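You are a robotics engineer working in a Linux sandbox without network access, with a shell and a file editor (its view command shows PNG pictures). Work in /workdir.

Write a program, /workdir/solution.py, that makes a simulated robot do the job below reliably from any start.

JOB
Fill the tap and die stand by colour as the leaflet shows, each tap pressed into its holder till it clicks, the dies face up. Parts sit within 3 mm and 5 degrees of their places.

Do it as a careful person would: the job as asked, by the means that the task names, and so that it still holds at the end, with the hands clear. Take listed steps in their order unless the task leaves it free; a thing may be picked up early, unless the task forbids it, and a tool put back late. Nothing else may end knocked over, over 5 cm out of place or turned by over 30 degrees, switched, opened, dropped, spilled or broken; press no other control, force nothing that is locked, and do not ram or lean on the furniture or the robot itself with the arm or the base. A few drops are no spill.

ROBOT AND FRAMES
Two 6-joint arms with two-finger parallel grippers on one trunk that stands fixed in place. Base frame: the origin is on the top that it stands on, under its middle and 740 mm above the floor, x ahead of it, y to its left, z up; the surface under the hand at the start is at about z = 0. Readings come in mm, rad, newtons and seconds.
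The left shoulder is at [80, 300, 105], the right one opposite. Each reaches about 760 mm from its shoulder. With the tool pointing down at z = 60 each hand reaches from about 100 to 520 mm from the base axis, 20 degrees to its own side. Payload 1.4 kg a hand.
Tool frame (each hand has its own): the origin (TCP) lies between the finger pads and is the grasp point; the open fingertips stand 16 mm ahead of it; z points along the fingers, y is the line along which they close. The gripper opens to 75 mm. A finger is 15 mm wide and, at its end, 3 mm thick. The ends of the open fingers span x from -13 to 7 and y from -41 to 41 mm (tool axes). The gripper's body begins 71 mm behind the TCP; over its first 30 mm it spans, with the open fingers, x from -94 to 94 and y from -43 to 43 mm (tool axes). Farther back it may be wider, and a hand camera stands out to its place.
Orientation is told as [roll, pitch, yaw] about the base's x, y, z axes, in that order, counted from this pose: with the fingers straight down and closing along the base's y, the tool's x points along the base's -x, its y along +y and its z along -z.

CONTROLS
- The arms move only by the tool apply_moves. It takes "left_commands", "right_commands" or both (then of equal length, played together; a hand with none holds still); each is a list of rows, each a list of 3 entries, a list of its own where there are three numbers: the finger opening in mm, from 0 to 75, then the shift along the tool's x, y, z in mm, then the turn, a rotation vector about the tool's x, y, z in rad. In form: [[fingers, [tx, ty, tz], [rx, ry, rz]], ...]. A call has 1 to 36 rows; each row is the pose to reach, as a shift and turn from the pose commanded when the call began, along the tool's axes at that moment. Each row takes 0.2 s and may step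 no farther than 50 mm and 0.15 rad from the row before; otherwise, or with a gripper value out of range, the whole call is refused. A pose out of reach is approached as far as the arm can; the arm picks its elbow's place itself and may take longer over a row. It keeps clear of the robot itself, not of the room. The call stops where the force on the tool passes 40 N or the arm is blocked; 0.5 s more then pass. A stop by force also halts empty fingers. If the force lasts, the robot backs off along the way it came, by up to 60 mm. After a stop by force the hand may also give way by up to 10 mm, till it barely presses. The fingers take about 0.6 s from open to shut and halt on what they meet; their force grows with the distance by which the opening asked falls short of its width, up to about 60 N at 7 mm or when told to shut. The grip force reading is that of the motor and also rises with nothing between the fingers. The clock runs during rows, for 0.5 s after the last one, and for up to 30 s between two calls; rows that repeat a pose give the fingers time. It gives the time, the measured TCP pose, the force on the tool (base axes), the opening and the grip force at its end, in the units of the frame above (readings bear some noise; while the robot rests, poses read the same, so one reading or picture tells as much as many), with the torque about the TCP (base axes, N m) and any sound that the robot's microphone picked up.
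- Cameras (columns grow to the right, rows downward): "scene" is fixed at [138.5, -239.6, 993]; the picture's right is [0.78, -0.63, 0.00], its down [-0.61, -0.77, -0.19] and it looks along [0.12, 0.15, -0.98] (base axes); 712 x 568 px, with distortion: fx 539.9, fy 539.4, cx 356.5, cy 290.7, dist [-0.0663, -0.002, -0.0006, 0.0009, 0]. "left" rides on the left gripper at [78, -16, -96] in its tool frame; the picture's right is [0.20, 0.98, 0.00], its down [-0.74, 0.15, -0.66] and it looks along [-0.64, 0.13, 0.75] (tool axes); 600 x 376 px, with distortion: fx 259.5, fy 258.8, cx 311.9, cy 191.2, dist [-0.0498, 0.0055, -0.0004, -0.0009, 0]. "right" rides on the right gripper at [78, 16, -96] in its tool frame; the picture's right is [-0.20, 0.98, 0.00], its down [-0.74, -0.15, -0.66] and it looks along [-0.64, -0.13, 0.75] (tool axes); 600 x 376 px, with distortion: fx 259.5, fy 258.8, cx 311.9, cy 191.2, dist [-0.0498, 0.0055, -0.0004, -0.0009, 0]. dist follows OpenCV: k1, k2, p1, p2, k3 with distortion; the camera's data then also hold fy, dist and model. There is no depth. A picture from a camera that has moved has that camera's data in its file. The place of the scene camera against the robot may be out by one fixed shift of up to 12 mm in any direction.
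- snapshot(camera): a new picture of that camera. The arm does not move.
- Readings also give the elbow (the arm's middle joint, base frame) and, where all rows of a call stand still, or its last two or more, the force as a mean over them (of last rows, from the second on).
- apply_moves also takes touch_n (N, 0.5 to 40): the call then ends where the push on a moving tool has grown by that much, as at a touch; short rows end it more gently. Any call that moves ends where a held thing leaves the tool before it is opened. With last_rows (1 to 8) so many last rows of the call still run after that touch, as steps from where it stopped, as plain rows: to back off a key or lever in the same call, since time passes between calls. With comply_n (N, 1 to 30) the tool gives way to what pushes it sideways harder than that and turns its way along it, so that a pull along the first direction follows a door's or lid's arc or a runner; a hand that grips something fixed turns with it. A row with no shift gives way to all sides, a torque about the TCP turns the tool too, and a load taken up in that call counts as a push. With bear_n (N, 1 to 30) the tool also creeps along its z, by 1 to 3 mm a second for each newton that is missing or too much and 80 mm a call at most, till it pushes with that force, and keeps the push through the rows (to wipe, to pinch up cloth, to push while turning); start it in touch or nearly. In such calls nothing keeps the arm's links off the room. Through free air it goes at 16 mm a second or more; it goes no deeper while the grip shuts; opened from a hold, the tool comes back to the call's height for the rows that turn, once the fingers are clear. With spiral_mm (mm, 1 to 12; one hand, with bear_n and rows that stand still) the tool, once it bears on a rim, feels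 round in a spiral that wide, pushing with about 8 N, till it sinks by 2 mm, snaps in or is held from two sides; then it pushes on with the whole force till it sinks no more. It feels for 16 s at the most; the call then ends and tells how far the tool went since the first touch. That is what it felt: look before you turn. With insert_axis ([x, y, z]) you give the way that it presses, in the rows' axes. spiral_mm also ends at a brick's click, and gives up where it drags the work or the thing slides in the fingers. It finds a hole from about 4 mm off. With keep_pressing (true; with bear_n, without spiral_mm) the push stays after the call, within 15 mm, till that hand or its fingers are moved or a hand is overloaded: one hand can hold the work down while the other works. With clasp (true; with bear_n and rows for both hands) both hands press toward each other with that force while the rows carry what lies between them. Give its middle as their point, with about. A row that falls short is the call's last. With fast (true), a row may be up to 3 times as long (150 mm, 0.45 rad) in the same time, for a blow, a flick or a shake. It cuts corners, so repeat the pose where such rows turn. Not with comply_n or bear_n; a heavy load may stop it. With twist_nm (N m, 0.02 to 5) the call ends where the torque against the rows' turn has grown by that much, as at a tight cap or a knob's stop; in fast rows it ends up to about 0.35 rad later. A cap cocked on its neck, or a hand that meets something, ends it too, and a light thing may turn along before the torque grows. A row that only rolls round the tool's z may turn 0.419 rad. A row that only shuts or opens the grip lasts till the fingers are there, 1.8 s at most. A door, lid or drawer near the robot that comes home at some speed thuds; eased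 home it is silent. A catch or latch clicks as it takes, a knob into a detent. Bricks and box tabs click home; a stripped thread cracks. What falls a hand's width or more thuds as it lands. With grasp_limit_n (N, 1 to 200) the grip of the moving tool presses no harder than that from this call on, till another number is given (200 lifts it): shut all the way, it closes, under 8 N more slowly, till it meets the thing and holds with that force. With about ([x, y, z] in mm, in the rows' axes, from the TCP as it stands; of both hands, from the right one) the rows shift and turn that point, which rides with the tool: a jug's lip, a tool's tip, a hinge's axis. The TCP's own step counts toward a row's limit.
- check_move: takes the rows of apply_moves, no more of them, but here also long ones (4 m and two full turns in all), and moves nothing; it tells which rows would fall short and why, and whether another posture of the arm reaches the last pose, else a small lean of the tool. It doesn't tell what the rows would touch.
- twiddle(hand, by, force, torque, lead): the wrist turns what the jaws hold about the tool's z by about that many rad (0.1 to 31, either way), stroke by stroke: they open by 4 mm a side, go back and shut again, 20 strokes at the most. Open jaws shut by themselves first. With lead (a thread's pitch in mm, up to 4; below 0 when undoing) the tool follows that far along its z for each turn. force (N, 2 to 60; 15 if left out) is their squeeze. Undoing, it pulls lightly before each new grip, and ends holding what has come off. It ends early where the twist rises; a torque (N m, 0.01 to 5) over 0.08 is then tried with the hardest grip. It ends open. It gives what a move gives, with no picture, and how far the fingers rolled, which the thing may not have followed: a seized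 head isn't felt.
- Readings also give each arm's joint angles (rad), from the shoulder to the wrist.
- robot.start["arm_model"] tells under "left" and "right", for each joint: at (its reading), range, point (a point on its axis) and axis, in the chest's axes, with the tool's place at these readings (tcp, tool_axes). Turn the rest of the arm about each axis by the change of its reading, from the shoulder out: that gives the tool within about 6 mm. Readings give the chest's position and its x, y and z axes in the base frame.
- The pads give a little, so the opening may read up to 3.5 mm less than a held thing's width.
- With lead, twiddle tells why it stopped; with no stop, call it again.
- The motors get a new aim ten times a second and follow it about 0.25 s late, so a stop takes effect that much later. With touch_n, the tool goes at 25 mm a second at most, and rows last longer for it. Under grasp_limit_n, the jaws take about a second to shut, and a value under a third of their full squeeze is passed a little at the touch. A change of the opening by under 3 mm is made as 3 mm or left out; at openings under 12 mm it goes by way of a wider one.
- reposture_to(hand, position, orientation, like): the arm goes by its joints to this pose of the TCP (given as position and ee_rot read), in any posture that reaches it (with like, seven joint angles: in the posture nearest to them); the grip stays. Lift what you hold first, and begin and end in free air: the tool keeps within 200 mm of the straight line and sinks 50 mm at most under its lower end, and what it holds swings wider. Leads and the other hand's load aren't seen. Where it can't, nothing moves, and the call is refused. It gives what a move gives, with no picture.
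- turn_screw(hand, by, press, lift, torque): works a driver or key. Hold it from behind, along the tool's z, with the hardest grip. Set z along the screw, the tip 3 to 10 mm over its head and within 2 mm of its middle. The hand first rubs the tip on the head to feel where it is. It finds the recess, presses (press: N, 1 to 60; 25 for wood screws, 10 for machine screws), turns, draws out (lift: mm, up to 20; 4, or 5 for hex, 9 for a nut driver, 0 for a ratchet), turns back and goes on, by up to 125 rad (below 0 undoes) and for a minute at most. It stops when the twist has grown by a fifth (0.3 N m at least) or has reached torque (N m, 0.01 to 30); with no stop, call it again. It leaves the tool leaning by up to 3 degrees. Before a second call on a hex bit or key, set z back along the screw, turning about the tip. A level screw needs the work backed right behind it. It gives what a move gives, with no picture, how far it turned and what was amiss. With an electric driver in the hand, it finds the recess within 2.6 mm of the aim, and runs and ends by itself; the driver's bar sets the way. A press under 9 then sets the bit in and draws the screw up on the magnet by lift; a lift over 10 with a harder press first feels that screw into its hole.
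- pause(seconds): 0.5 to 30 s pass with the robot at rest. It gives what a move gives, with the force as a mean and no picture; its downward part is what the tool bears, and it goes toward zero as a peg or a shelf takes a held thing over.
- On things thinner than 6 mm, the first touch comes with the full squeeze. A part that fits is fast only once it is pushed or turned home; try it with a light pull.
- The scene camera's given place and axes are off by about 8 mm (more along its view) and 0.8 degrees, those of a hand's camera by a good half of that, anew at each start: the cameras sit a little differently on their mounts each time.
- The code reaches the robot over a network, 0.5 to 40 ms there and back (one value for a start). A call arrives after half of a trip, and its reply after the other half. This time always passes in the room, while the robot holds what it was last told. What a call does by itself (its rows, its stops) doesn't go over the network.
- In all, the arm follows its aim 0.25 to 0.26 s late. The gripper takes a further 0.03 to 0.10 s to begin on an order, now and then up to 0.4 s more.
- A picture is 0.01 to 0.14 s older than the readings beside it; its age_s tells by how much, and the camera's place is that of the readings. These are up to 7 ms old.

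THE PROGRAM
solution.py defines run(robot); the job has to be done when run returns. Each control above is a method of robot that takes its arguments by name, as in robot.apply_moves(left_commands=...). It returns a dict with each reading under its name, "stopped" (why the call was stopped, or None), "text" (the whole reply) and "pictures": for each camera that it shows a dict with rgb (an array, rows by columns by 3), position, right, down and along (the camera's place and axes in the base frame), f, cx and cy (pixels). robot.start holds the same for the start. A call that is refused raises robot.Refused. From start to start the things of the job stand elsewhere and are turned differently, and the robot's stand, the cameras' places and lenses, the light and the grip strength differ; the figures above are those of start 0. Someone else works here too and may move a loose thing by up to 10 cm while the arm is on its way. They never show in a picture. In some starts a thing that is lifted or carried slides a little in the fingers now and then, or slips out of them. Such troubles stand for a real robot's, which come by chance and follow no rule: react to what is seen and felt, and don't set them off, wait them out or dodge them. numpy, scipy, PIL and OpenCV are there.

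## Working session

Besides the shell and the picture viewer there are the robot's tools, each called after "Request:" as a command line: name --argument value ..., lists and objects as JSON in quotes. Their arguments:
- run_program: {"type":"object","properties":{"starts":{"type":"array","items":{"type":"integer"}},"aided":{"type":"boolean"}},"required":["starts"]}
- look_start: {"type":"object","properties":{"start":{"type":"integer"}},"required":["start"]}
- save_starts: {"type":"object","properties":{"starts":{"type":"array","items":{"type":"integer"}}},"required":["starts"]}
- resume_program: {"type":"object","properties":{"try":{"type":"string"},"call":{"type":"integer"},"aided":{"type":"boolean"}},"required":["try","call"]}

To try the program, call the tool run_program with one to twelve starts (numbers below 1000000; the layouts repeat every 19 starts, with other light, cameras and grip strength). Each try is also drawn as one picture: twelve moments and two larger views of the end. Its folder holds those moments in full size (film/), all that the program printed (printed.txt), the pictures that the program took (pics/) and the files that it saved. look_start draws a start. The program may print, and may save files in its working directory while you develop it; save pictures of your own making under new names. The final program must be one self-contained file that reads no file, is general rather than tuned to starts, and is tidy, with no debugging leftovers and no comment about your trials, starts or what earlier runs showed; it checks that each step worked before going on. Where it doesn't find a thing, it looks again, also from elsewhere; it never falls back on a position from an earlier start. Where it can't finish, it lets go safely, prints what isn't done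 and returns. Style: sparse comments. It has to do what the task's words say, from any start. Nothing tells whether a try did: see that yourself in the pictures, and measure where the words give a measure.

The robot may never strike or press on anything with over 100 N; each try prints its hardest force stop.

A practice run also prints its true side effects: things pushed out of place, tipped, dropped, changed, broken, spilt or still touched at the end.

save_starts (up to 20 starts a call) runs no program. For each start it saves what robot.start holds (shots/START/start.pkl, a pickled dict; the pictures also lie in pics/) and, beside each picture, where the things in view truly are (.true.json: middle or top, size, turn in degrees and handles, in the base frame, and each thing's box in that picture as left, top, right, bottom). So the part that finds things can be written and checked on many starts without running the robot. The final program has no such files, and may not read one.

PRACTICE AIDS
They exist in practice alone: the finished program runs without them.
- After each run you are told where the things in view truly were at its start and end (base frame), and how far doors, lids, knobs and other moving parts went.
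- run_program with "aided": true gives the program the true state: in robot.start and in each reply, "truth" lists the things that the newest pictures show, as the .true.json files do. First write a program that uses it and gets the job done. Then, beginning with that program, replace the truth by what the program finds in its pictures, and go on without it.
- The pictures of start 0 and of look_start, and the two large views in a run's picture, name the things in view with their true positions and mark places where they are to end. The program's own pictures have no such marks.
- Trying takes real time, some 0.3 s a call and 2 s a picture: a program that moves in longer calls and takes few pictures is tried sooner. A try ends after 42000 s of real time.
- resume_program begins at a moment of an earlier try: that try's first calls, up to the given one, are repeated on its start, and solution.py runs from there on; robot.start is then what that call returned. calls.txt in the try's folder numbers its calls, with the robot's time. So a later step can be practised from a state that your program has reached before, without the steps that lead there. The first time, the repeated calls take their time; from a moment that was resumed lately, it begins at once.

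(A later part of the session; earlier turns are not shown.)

```bash
cd /workdir && ls runs/044_start466 runs/044_start466/film; ls runs/044_start466/pics | tail -30; cat dev/pp.py; echo; ls runs/044_start476/pics | grep png | tr '\n' ' '; awk 'NR>1{d=$2-p; if(d>7)print $0, d} {p=$2}' runs/044_start476/calls.txt
```

```text
runs/044_start466:
calls.txt
film
film.png
pics
printed.txt
solution.py

runs/044_start466/film:
00_0s.png
01_17s.png
02_46s.png
03_96s.png
04_135s.png
05_199s.png
06_261s.png
07_380s.png
08_472s.png
09_615s.png
10_848s.png
11_918s.png
524_right.json
524_right.png
525_left.json
525_left.png
541_right.json
541_right.png
543_right.json
543_right.png
545_right.json
545_right.png
548_right.json
548_right.png
550_right.json
550_right.png
554_left.json
554_left.png
558_right.json
558_right.png
560_right.json
560_right.png
562_right.json
562_right.png
564_right.json
564_right.png
566_right.json
566_right.png
569_right.json
569_right.png
571_right.json
571_right.png
import sys,cv2,glob,numpy as np
# scale cols run n n n ...
sc,cols,run=float(sys.argv[1]),int(sys.argv[2]),sys.argv[3]
ims=[]
for n in sys.argv[4:]:
    f=glob.glob('/workdir/runs/%s/pics/%03d_*.png'%(run,int(n)))[0]
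    im=cv2.imread(f)
    if 'scene' in f: im=cv2.resize(im,(471,376)); im=np.pad(im,((0,0),(0,129),(0,0)))
    else: im=np.ascontiguousarray(im[::-1,::-1])
    cv2.putText(im,f.split('/')[-1][:-4],(5,20),0,0.7,(0,255,255),2); ims.append(cv2.resize(im,None,fx=sc,fy=sc,interpolation=cv2.INTER_AREA))
while len(ims)%cols: ims.append(ims[0]*0)
cv2.imwrite('/workdir/tmp/a.png',np.vstack([np.hstack(ims[i:i+cols]) for i in range(0,len(ims),cols)]))

000_left.png 000_right.png 000_scene.png 002_left.png 005_left.png 007_left.png 008_scene.png 010_left.png 013_left.png 015_left.png 016_scene.png 018_left.png 021_left.png 023_left.png 024_scene.png 026_right.png 029_right.png 031_right.png 032_scene.png 034_right.png 037_right.png 039_right.png 040_scene.png 042_right.png 045_right.png 047_right.png 048_scene.png 053_left.png 055_left.png 060_left.png 062_left.png 066_left.png 074_left.png 076_left.png 084_left.png 088_left.png 090_left.png 092_left.png 094_left.png 098_left.png 103_left.png 109_left.png 112_left.png 114_left.png 117_left.png 119_left.png 123_left.png 134_right.png 136_right.png 138_right.png 140_right.png 144_right.png 151_right.png 158_right.png 168_left.png 170_left.png 175_left.png 177_left.png 183_right.png 185_right.png 187_right.png 190_right.png 192_right.png 194_right.png 196_right.png 201_right.png 203_right.png 205_right.png 207_right.png 210_right.png 217_right.png 219_right.png 225_right.png 229_right.png 232_right.png 236_right.png 238_right.png 241_right.png 249_right.png 253_right.png 262_right.png 264_right.png 267_right.png 269_right.png 271_right.png 274_right.png 277_right.png 284_right.png 286_right.png 296_right.png 300_right.png 302_right.png 305_right.png 307_right.png 312_right.png 315_right.png 319_right.png 321_right.png 323_right.png 325_right.png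 328_right.png 333_right.png 337_right.png 347_right.png 350_right.png 352_right.png 354_right.png 356_right.png 360_right.png 361_left.png 367_right.png 368_left.png 370_right.png 371_left.png 377_right.png 378_left.png 381_right.png 382_left.png 396_right.png 398_right.png 400_right.png 402_right.png 404_right.png 409_right.png 410_left.png 416_right.png 417_left.png 419_right.png 420_left.png 435_right.png 437_right.png 439_right.png 442_right.png 444_right.png 448_right.png 449_left.png 456_right.png 457_left.png 459_right.png 460_left.png 475_right.png 477_right.png 479_right.png 482_right.png 484_right.png 43 90.5 s apply_moves 31.9
95 170.1 s apply_moves 15.2
105 185.1 s apply_moves 7.6
139 235.1 s check_move 7.8
140 243.2 s check_move 8.1
142 251.6 s check_move 8.4
285 477.8 s apply_moves 32.1
314 538.0 s apply_moves 33.5
441 721.6 s apply_moves 31.9
```

View /workdir/runs/044_start466/film.png

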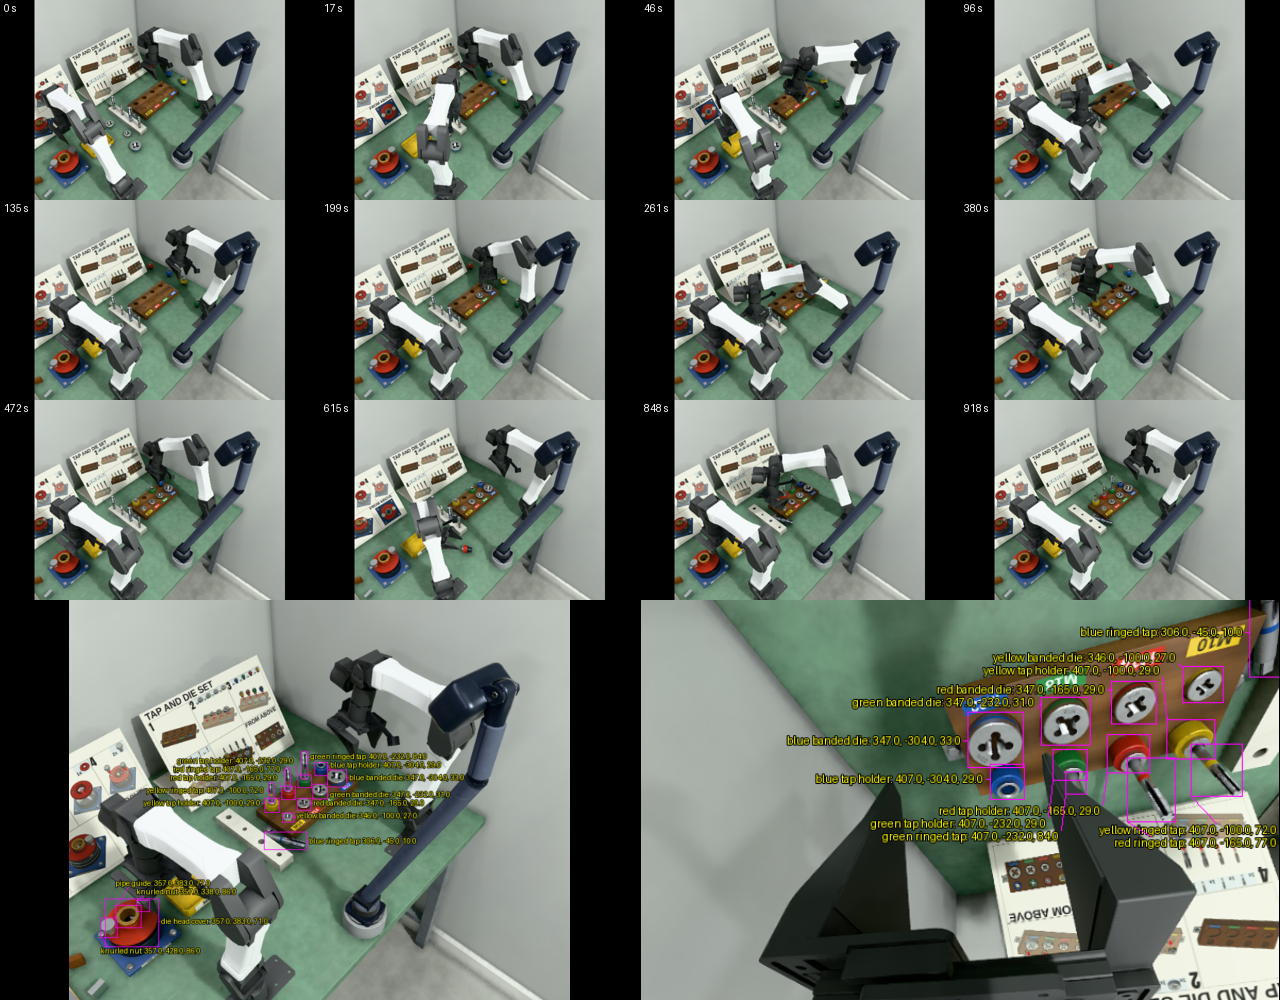

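View /workdir/runs/044_start476/film.png

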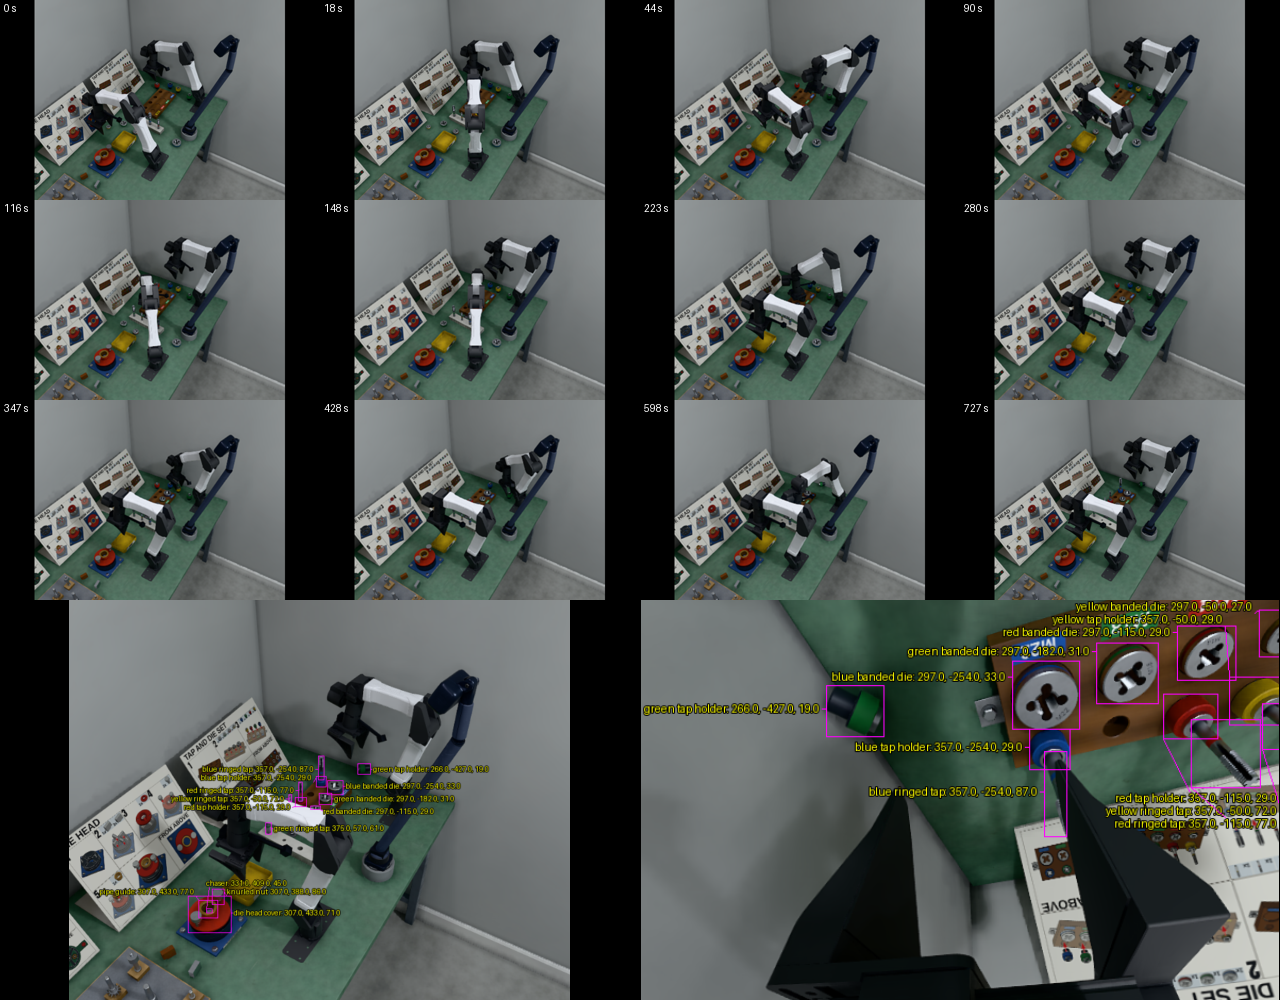

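```bash
cd /workdir && cat src/f_plan.py src/d_space.py
```

```text
# ---------------------------------------------------------------- planning

class Move:
    """One way to carry a part: the arm, its grasp and the part's pose in the hand, and where the part is put."""

    def __init__(self, cost, arm, grasp, held, target):
        self.cost, self.arm, self.grasp, self.held, self.target = cost, arm, grasp, held, target


def opening(shape, held):
    return shape.span(held) + 18


def backed(T, distance):
    return shifted(T, -distance * T[:3, 2])


class Planner:
    TILTS = np.radians([-42, -37, -30, -20, -10, 0, 10, 20, 27, 32, 36, 40, 44, 48])
    TURNS = np.radians([0] + [s * a for a in range(12, 121, 12) for s in (1, -1)])
    LEVERS = np.array([420, 420, 330, 230, 190, 100])
    APPROACH, HOVER = 45.0, 14.0

    def __init__(self, bench):
        self.bench, self.random = bench, np.random.default_rng(0)
        self.failed, self.known = [], {}

    def clearance(self, arm, Q, gap, held=None, skip=(), onto=None):
        """For each posture, the distances to things around and to what lies beneath; at a grasp, the other arm is parked."""
        bench, hand = self.bench, np.s_[:, :-Arm.LINK_BALLS]
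        C, r = arm.balls(Q, gap, held)
        near = np.minimum(bench.ground.distance(C), norm(C[..., :2]) - 50)
        for shape, thing in bench.things.items():
            if shape not in skip:
                close = (norm(C[..., :2] - thing.T[:2, 3]) < shape.height + 90) & (C[..., 2] < 240)
                near[close] = np.minimum(near[close], part_distance(C[close], shape, thing.T))
        if bench.rack is not None:
            near = np.minimum(near, box_distance(C, bench.rack, bench.RACK_HALF, bench.RACK_HEIGHT))
        for a, b, radius in arm.bones(Q):
            near[hand] = np.minimum(near[hand], line_distance(C[hand], a, b) - radius + 6)
        for other in bench.arms:
            if other is not arm:
                q = other.chain.ik(other.parking) if onto else other.posture
                centres, radii = other.balls(q[None], 75)
                for p, radius in zip(centres[0, -Arm.UPPER_BALLS:], radii[-Arm.UPPER_BALLS:] + 25):
                    near = np.minimum(near, norm(C - p) - radius)
                near = np.minimum(near, norm(C - at(other.chain.fk(q), (-25, 0, -35))) - 95)
                for a, b, radius in other.bones(q[None]):
                    near = np.minimum(near, line_distance(C, a, b) - radius)
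        table, stand = C[..., 2] + (0 if onto else -30), box_distance(C, bench.stand.T, Stand.half, Stand.height)
        if onto:
            (stand if onto == "stand" else table)[:, :-Arm.BODY_BALLS] += 15
        return (near - r).min(1), (np.minimum(table, stand) - r).min(1)

    def costs(self, arm, lines, gap, skip, onto):
        """What each line of tool poses costs: infinite where it is out of reach or touches something."""
        costs, reached, Q = np.full(len(lines), np.inf), [], []
        for i, line in enumerate(lines):
            postures = arm.chain.postures(line)
            margin = min(map(arm.chain.margin, postures)) if len(postures) == len(line) else 0
            if margin > 0.06:
                q = postures[0]
                swing = (14 if onto == "stand" else 2) * (q[4] - np.pi / 2) ** 2
                past_mast = 5 * ramp(q[0], 1.4, 1.8)
                costs[i] = 10 * np.exp(-margin / 0.08) + 0.8 * q[5] ** 2 + swing + 10 * np.exp(-q[2] / 0.3) + past_mast
                reached.append(i)
                Q += postures
        if reached:
            clear = np.minimum(*self.clearance(arm, np.array(Q), gap, None, skip, onto)).reshape(len(reached), -1).min(1)
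            costs[reached] += np.where(clear > 1, 50 * np.exp(-np.maximum(clear, 0) / 5), np.inf)
        return costs

    def lift(self, shape, T):
        """How far a part has to rise to be free of its seat."""
        seated = not lying(T) and (self.bench.on_stand(T[:3, 3]) or isinstance(shape, Tap))
        return shape.depth + self.HOVER if seated else self.HOVER

    def line(self, shape, T, G):
        """The tool's poses round a grasp G of a part at T: there, on the way in, and lifted."""
        raised = shifted(G, UP * self.lift(shape, T))
        return [G, raised, backed(G, self.APPROACH / 3), backed(G, self.APPROACH * 2 / 3), backed(G, self.APPROACH)]

    def hidden(self, shape, T, eyes):
        """What it costs that other parts stand between each eye and a part."""
        mark = at(T, UP * shape.mark)
        P, room = mark + (eyes - mark)[:, None] * np.linspace(0.15, 0.85, 12)[:, None], np.full(len(eyes), 100.0)
        for other, where in self.bench.others(shape):
            if norm(where[:2, 3] - mark[:2]) < 150:
                room = np.minimum(room, part_distance(P, other, where).min(1))
        return 4 * ramp(room, 9, 1)

    def best_line(self, arm, shape, T, tool_pose):
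        """The cheapest of the tool's poses at a part, over all headings that its lie allows."""
        onto = "stand" if self.bench.on_stand(T[:3, 3]) else "table"

        def price(yaws):
            poses = [tool_pose(yaw) for yaw in yaws]
            costs = self.costs(arm, [self.line(shape, T, G) for G in poses], opening(shape, inv(poses[0]) @ T), [shape], onto)
            eyes = np.array([(backed(G, back) @ arm.mount)[:3, 3] for G in poses for back in (0, 30)])
            costs += self.hidden(shape, T, eyes).reshape(-1, 2).sum(1)
            for G in self.failed:
                costs += [40 * np.exp(-norm(rotvec(G[:3, :3].T @ H[:3, :3])) / 0.2 - norm((G - H)[:3, 3]) / 20) for H in poses]
            return costs.min(), yaws[costs.argmin()]

        if abs(T[2, 2]) < 0.9:
            cost, yaw = price(np.arctan2(T[1, 2], T[0, 2]) + np.array([0, np.pi]))
        else:
            d = T[:2, 3] - arm.chain.base
            cost, yaw = price(np.arctan2(d[1], d[0]) + self.TURNS)
            if 5 < cost < np.inf:
                cost, yaw = price(yaw + np.radians([0, -8, -4, 4, 8]))
        return cost, tool_pose(yaw)

    def grasps(self, arm, shape, T):
        """The best grasp for each tilt; a holder that lies close to something is also taken by its ends."""
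        key = arm.side, T.tobytes()
            found = self.known[key] = []
            for turn in (0, np.pi / 2) if norm(T[:2, 3] - arm.chain.base) < 720 else ():
                if turn and not (isinstance(shape, Holder) and lying(T) and sum(cost < 12 for cost, _ in found) < 6):
                    break
                for tilt in self.TILTS:
                    cost, G = self.best_line(arm, shape, T, lambda yaw: shape.grasp(T, tool_rot(yaw + turn, tilt)))
                    if np.isfinite(cost):
                        found.append((cost + 2 * (tilt - 0.2) ** 2, G))
        return sorted(self.known[key], key=lambda g: g[0])

    def placing(self, arm, shape, held, target):
        """The best tool pose that puts a held part on the target, with the fingers closing level."""
        on_stand, axis = self.bench.on_stand(target[:3, 3]), held[:3, 2]
        tilt = np.arctan2(-axis[0], -axis[2])
        if upright(target) and (abs(tilt) > 1.15 or endwise(held)):
            return np.inf, None
        # On the open bench, a part that is set down a little aslant rights itself.
        tilt -= np.sign(tilt) * np.radians(angle(target[:3, 2], UP))
        lean = (np.clip(tilt, -0.65, 0.8) - tilt) * (not on_stand and (upright(target) or isinstance(shape, Die)))
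        lean = lean if upright(target) else np.clip(lean, -0.15, 0.15)
        level = tool_rot(0, 0.2)[0] if endwise(held) else (0, 1, 0)
        grip = inv(pose(frame(level, rot([0, lean, 0]) @ axis), held[:3, 3]))

        def tool_pose(yaw):
            return pose(frame((-np.sin(yaw), np.cos(yaw), 0), target[:3, 2]), target[:3, 3] + UP * shape.radius * abs(lean)) @ grip

        cost, G = self.best_line(arm, shape, target, tool_pose)
        return cost + 500 * lean ** 2 + ((14 if tilt > 0 else 28) * tilt ** 2 + 40 * tilt ** 4) * on_stand, G

    def direct(self, shape, T, target, limit=np.inf):
        best = Move(limit, None, None, None, target)
        for arm in self.bench.arms:
            if norm(target[:2, 3] - arm.chain.base) < 680:
                for cost, G in self.grasps(arm, shape, T):
                    if cost < best.cost:
                        cost += self.placing(arm, shape, inv(G) @ T, target)[0]
                        if cost < best.cost:
                            best = Move(cost, arm, G, inv(G) @ T, target)
        return best

    def free_spots(self, shape, count=6):
        """Clear places on the bench between the arms, where a part can be set down for a new grasp."""
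        bench = self.bench
        P = np.mgrid[90:480:15, -330:260:15, 20:21].reshape(3, -1).T.astype(float)
        room = np.minimum(bench.ground.distance(P), bench.room(P, shape))
        reach = np.array([norm(P[:, :2] - arm.chain.base) for arm in bench.arms])
        merit = np.minimum(room, 75) - 0.15 * np.maximum(reach - 400, 0).sum(0) - 0.5 * np.maximum(220 - reach, 0).sum(0)
        spots = []
        for p in P[np.argsort(-merit)][np.sort(-merit) < 0][:400]:
            if len(spots) < count and all(norm(p[:2] - s[:2, 3]) > 50 for s in spots):
                spots.append(flat(*p[:2]))
        return [s for s in spots if room[np.argmin(norm(P[:, :2] - s[:2, 3]))] > shape.radius + 12]

    def cheapest(self, shape, T, stations):
        """The best move to any station; these are given with the cost of going on from them."""
        best = Move(np.inf, None, None, None, None)
        for onward, target in sorted(stations, key=lambda s: s[0]):
            if onward + 1 < best.cost:
                move = self.direct(shape, T, target, best.cost - onward)
                if move.arm:
                    best, move.cost = move, move.cost + onward
        return best

    def next_move(self, shape):
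        """The next move for a part: home if that is safe, else to a place and a lie from which it gets there."""
        T, stations, self.known = self.bench.things[shape].T, [(0, self.bench.home(shape))], {}
        best = self.cheapest(shape, T, stations)
        if best.cost > 9:
            spots = self.free_spots(shape)
            if not isinstance(shape, Tap):
                stations += [(self.cheapest(shape, spot, stations).cost + 4, spot) for spot in spots]
                best = self.cheapest(shape, T, stations)
            if not upright(T) and best.cost > 25:
                lies = [shape.laid(*spot[:3, 3], yaw, shape.sags[0]) for spot in spots for yaw in np.arange(12) * np.pi / 6]
                nearest = sorted(stations, key=lambda s: s[0])[:3]
                stations += [(self.cheapest(shape, lie, nearest).cost + 12, lie) for lie in lies]
                overturned = [] if lying(T) else [shape.laid(*spot[:3, 3], 0, -np.pi / 2) for spot in spots]
                stations += [(self.cheapest(shape, over, stations).cost + 8, over) for over in overturned]
                best = self.cheapest(shape, T, stations)
        return best

    def choose(self, shape):
        """The best next move whose grasp the robot allows."""
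        for _ in range(12):
            move = self.next_move(shape)
            if not move.arm or all(move.arm.allows(backed(move.grasp, back)) for back in (-7, self.APPROACH)):
                break
            self.failed.append(move.grasp)
        return move

    def spare(self, arm, shape, held):
        """A free place where a held part can be set down."""
        spots = self.free_spots(shape)
        lies = [shape.laid(*spot[:3, 3], yaw, sag) for spot in spots for yaw in np.arange(6) * np.pi / 3 for sag in shape.sags]
        return min(spots + lies, key=lambda T: self.placing(arm, shape, held, T)[0] - 100 * T[2, 2], default=None)

    def vantages(self, arm, point, slopes, distances, turns=(0, 20, -20, 45, -45)):
        """Clear tool poses from which an arm's camera sees a point."""
        d = point[:2] - arm.chain.base
        for distance, slope, turn in itertools.product(distances, np.radians(slopes), np.radians(turns)):
            heading = np.arctan2(d[1], d[0]) + turn
            R, ray = tool_rot(heading, 1.2 - slope), rot(UP * heading) @ (np.cos(slope), 0, -np.sin(slope))
            T = pose(R, point - distance * ray - R @ arm.mount[:3, 3])
            q = arm.chain.ik(T)
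            if arm.chain.margin(q) > 0.1 and np.min(self.clearance(arm, q[None], 75)) > 22:
                yield T

    def route(self, arm, goal, gap, held=None):
        """Corner postures of a clear way to a goal posture, or None; it wants more room the farther it is from its ends."""
        nodes, limits = np.array([arm.posture, goal]), arm.chain.limits
        ends = np.array(self.clearance(arm, nodes, gap, held)) - 2

        def lacking(Q):
            wanted = np.minimum((ends[:, None] + 0.12 * norm((Q[:, None] - nodes[:2]) * self.LEVERS)).min(2), 24)
            clear = np.hstack([self.clearance(arm, part, gap, held) for part in np.array_split(Q, len(Q) // 2000 + 1)])
            return (wanted - clear).max(0) + 100 * (clear[0] < min(3, ends[0].min()))

        lack = np.full((2, 2), np.nan)
        drawn_in = [arm.chain.ik(arm.lookout(0, radius, z, 0, tilt)) for radius, z, tilt in ((260, 210, 15), (150, 270, 32))]
        for count in (0, 25, 60, 150, 300):
            if count:
                f = self.random.uniform(-0.2, 1.2, (6 * count, 1)).clip(0, 1)
                Q = nodes[0] + f * (goal - nodes[0])
                Q += (self.random.choice(drawn_in, len(Q)) - Q) * self.random.uniform(-0.7, 1, f.shape).clip(0) * (0, 1, 1, 1, 1, 0)
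                Q += self.random.normal(0, self.random.uniform(0.05, 0.45, f.shape) * (0.4, 1, 1, 1, 0.5, 0.7))
                Q = np.vstack([arm.came_by, np.clip(Q, limits[:, 0] + 0.1, limits[:, 1] - 0.1)])
                nodes = np.vstack([nodes, Q[lacking(Q) < 0][:count]])
                lack = np.pad(lack, (0, len(nodes) - len(lack)), constant_values=np.nan)
            lengths = norm((nodes[:, None] - nodes) * self.LEVERS)
            linked = lengths <= np.sort(lengths, 1)[:, min(7, len(nodes) - 1), None]
            linked[:2] |= lengths[:2] < (np.inf if count < 100 else 300)
            i, j = np.nonzero(np.triu((linked | linked.T) & np.isnan(lack), 1))
            if len(i):
                steps = (lengths[i, j] / 14).astype(int) + 2
                along = lacking(np.vstack([np.linspace(nodes[a], nodes[b], n) for a, b, n in zip(i, j, steps)]))
                lack[i, j] = lack[j, i] = np.maximum.reduceat(along, np.cumsum(steps) - steps).clip(0)
            before = dijkstra(np.where(lack < 14, lengths + 60 + 100 * lack, 0), indices=1, return_predecessors=True)[1]
            way = [0]
            while before[way[-1]] >= 0:
                way.append(before[way[-1]])
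            self.worst = lack[way[:-1], way[1:]].max() if way[1:] else 100  #D
            if way[1:] and lack[way[:-1], way[1:]].max() <= count / 22:
                return nodes[way[1:]]
        return None


# ---------------------------------------------------------------- free space

class Ground:
    """Heights of whatever stands about unrecognised, from where pictures show bare bench."""
    CELL, TALL = 5.0, 400.0

    def __init__(self):
        self.grid = np.stack(np.meshgrid(np.arange(-60, 780, self.CELL), np.arange(-780, 660, self.CELL), indexing="ij"), -1)
        self.top, self.field = np.full(self.grid.shape[:2], self.TALL), None

    def carve(self, view):
        bare = (view.maps[TABLE] > 0.6 * STEPS).astype(np.uint8) & view.open
        bare = cv2.erode(cv2.morphologyEx(bare, cv2.MORPH_OPEN, np.ones((5, 5), np.uint8)), np.ones((3, 3), np.uint8))
        for z in range(0, 150, 10):
            i, j = np.nonzero(self.top > z)
            P = np.c_[self.grid[i, j], np.full(len(i), z)]
            uv, d = view.project(P), P - view.eye
            ahead, far = d @ view.T[:3, 2], np.linalg.norm(d, axis=1)
            ok = view.sees(uv) & (ahead > 0.55 * far) & (-d[:, 2] > 0.35 * far) & (view.focal[0] > 0.42 * ahead)
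            ok[ok] = bare[tuple(uv[ok].round().astype(int).T[::-1])] > 0
            self.top[i[ok], j[ok]] = z
        self.field = None

    def explain(self, T, half, rounding, height=0):
        """Clears the footprint of something that is known by its shape."""
        inside = norm(np.maximum(np.abs((self.grid - T[:2, 3]) @ T[:2, :2]) - half, 0)) < rounding
        self.top[inside] = np.minimum(self.top[inside], height)
        self.field = None

    def near_bare(self, P, reach=35):
        far = ndimage.distance_transform_edt(ndimage.grey_closing(self.top, 3) > 0) * self.CELL
        return sample(packed(far), np.atleast_2d((P[..., :2] - self.grid[0, 0]) / self.CELL)[..., ::-1]) < reach

    def distance(self, P):
        if self.field is None:
            top = ndimage.grey_closing(ndimage.grey_opening(self.top, 2), 3)
            # The tall things ahead are the leaflets, which lean back.
            for i in np.nonzero(self.grid[:, 0, 0] > 400)[0]:
                top[i] = np.where(top[i] < self.TALL, top[i], np.minimum(np.maximum(top[i - 1], 15) + 2.3 * self.CELL, top[i]))
            levels = np.arange(0, 300, self.CELL)
            across = np.array([cv2.distanceTransform((z >= top).astype(np.uint8), cv2.DIST_L2, cv2.DIST_MASK_PRECISE) for z in levels])
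            drops = np.arange(len(levels), dtype=np.float32)[:, None, None]
            squares = [(across[k::-1] ** 2 + drops[:k + 1] ** 2).min(0) for k in range(len(levels))]
            self.field = (np.sqrt(np.dstack(squares)) - 0.5) * self.CELL
        index = np.moveaxis((P - (*self.grid[0, 0], 0)) / self.CELL, -1, 0)
        return ndimage.map_coordinates(self.field, index, order=1, mode="nearest")


def box_distance(P, T, half, height):
    d = np.abs(at(inv(T), P) - UP * height / 2) - (*half, height / 2)
    return np.linalg.norm(np.maximum(d, 0), axis=-1) + np.minimum(d.max(-1), 0)


def part_distance(P, shape, T):
    local = at(inv(T), P)
    r, best = np.hypot(local[..., 0], local[..., 1]), np.inf
    for radius, z0, z1 in shape.solids:
        a, b = r - radius, np.abs(local[..., 2] - (z0 + z1) / 2) - (z1 - z0) / 2
        best = np.minimum(best, np.hypot(np.maximum(a, 0), np.maximum(b, 0)) + np.minimum(np.maximum(a, b), 0))
    return best


def line_distance(P, a, b):
    d = (b - a)[:, None]
    f = np.clip(((P - a[:, None]) * d).sum(-1) / (d * d).sum(-1), 0, 1)
    return np.linalg.norm(P - a[:, None] - f[..., None] * d, axis=-1)
```

```bash
cd /workdir && python3 dev/pp.py 0.7 3 044_start466 550 554 558 560 562 564 && cp tmp/a.png tmp/b.png && python3 dev/pp.py 0.7 3 044_start476 264 267 269 271 274 277 284 286 296
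```

```text
(no output)
```

View /workdir/tmp/b.png

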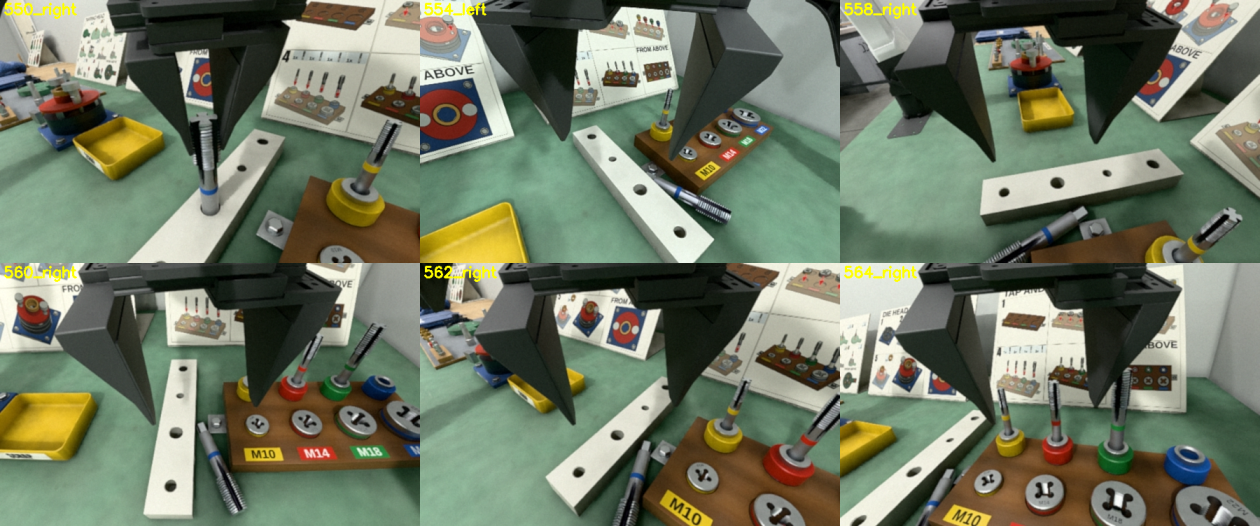

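View /workdir/tmp/a.png

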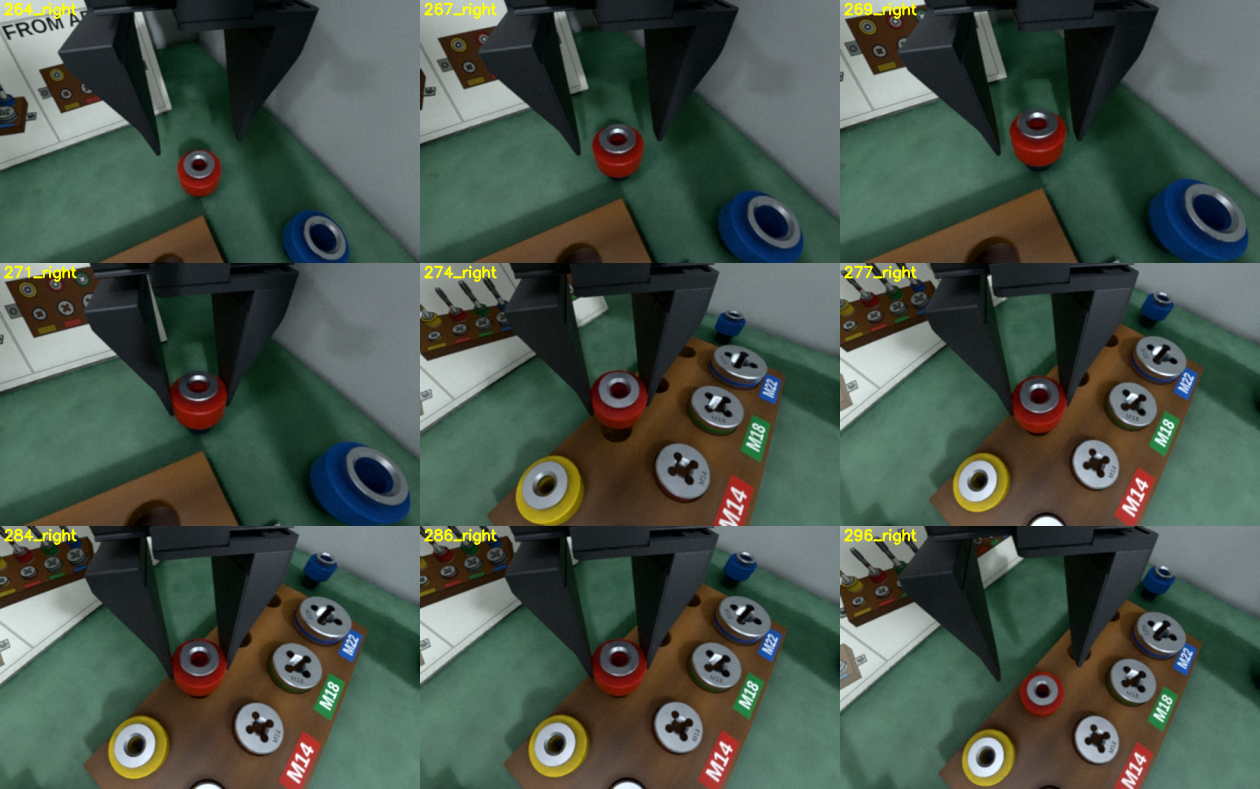

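```bash
cd /workdir && python3 dev/pp.py 0.7 3 044_start476 300 302 305 307 312 315 319 321 323 ; sed -n '262,290p' runs/044_start476/calls.txt | tr '\n' ';'
```

```text
262 412.3 s apply_moves;263 413.4 s apply_moves;264 414.9 s apply_moves;265 415.0 s snapshot;266 416.3 s check_move;267 416.3 s check_move;268 419.8 s apply_moves;269 419.8 s snapshot;270 421.7 s apply_moves;271 421.8 s snapshot;272 423.3 s apply_moves;273 424.3 s apply_moves;274 424.3 s snapshot;275 425.9 s apply_moves;276 426.0 s snapshot;277 427.6 s apply_moves;278 430.0 s apply_moves;279 433.2 s apply_moves;280 433.2 s snapshot;281 435.9 s apply_moves;282 440.5 s apply_moves;283 440.6 s snapshot;284 445.7 s apply_moves;285 477.8 s apply_moves;286 477.9 s snapshot;287 479.7 s apply_moves;288 479.8 s snapshot;289 481.4 s apply_moves;290 481.5 s snapshot;
```

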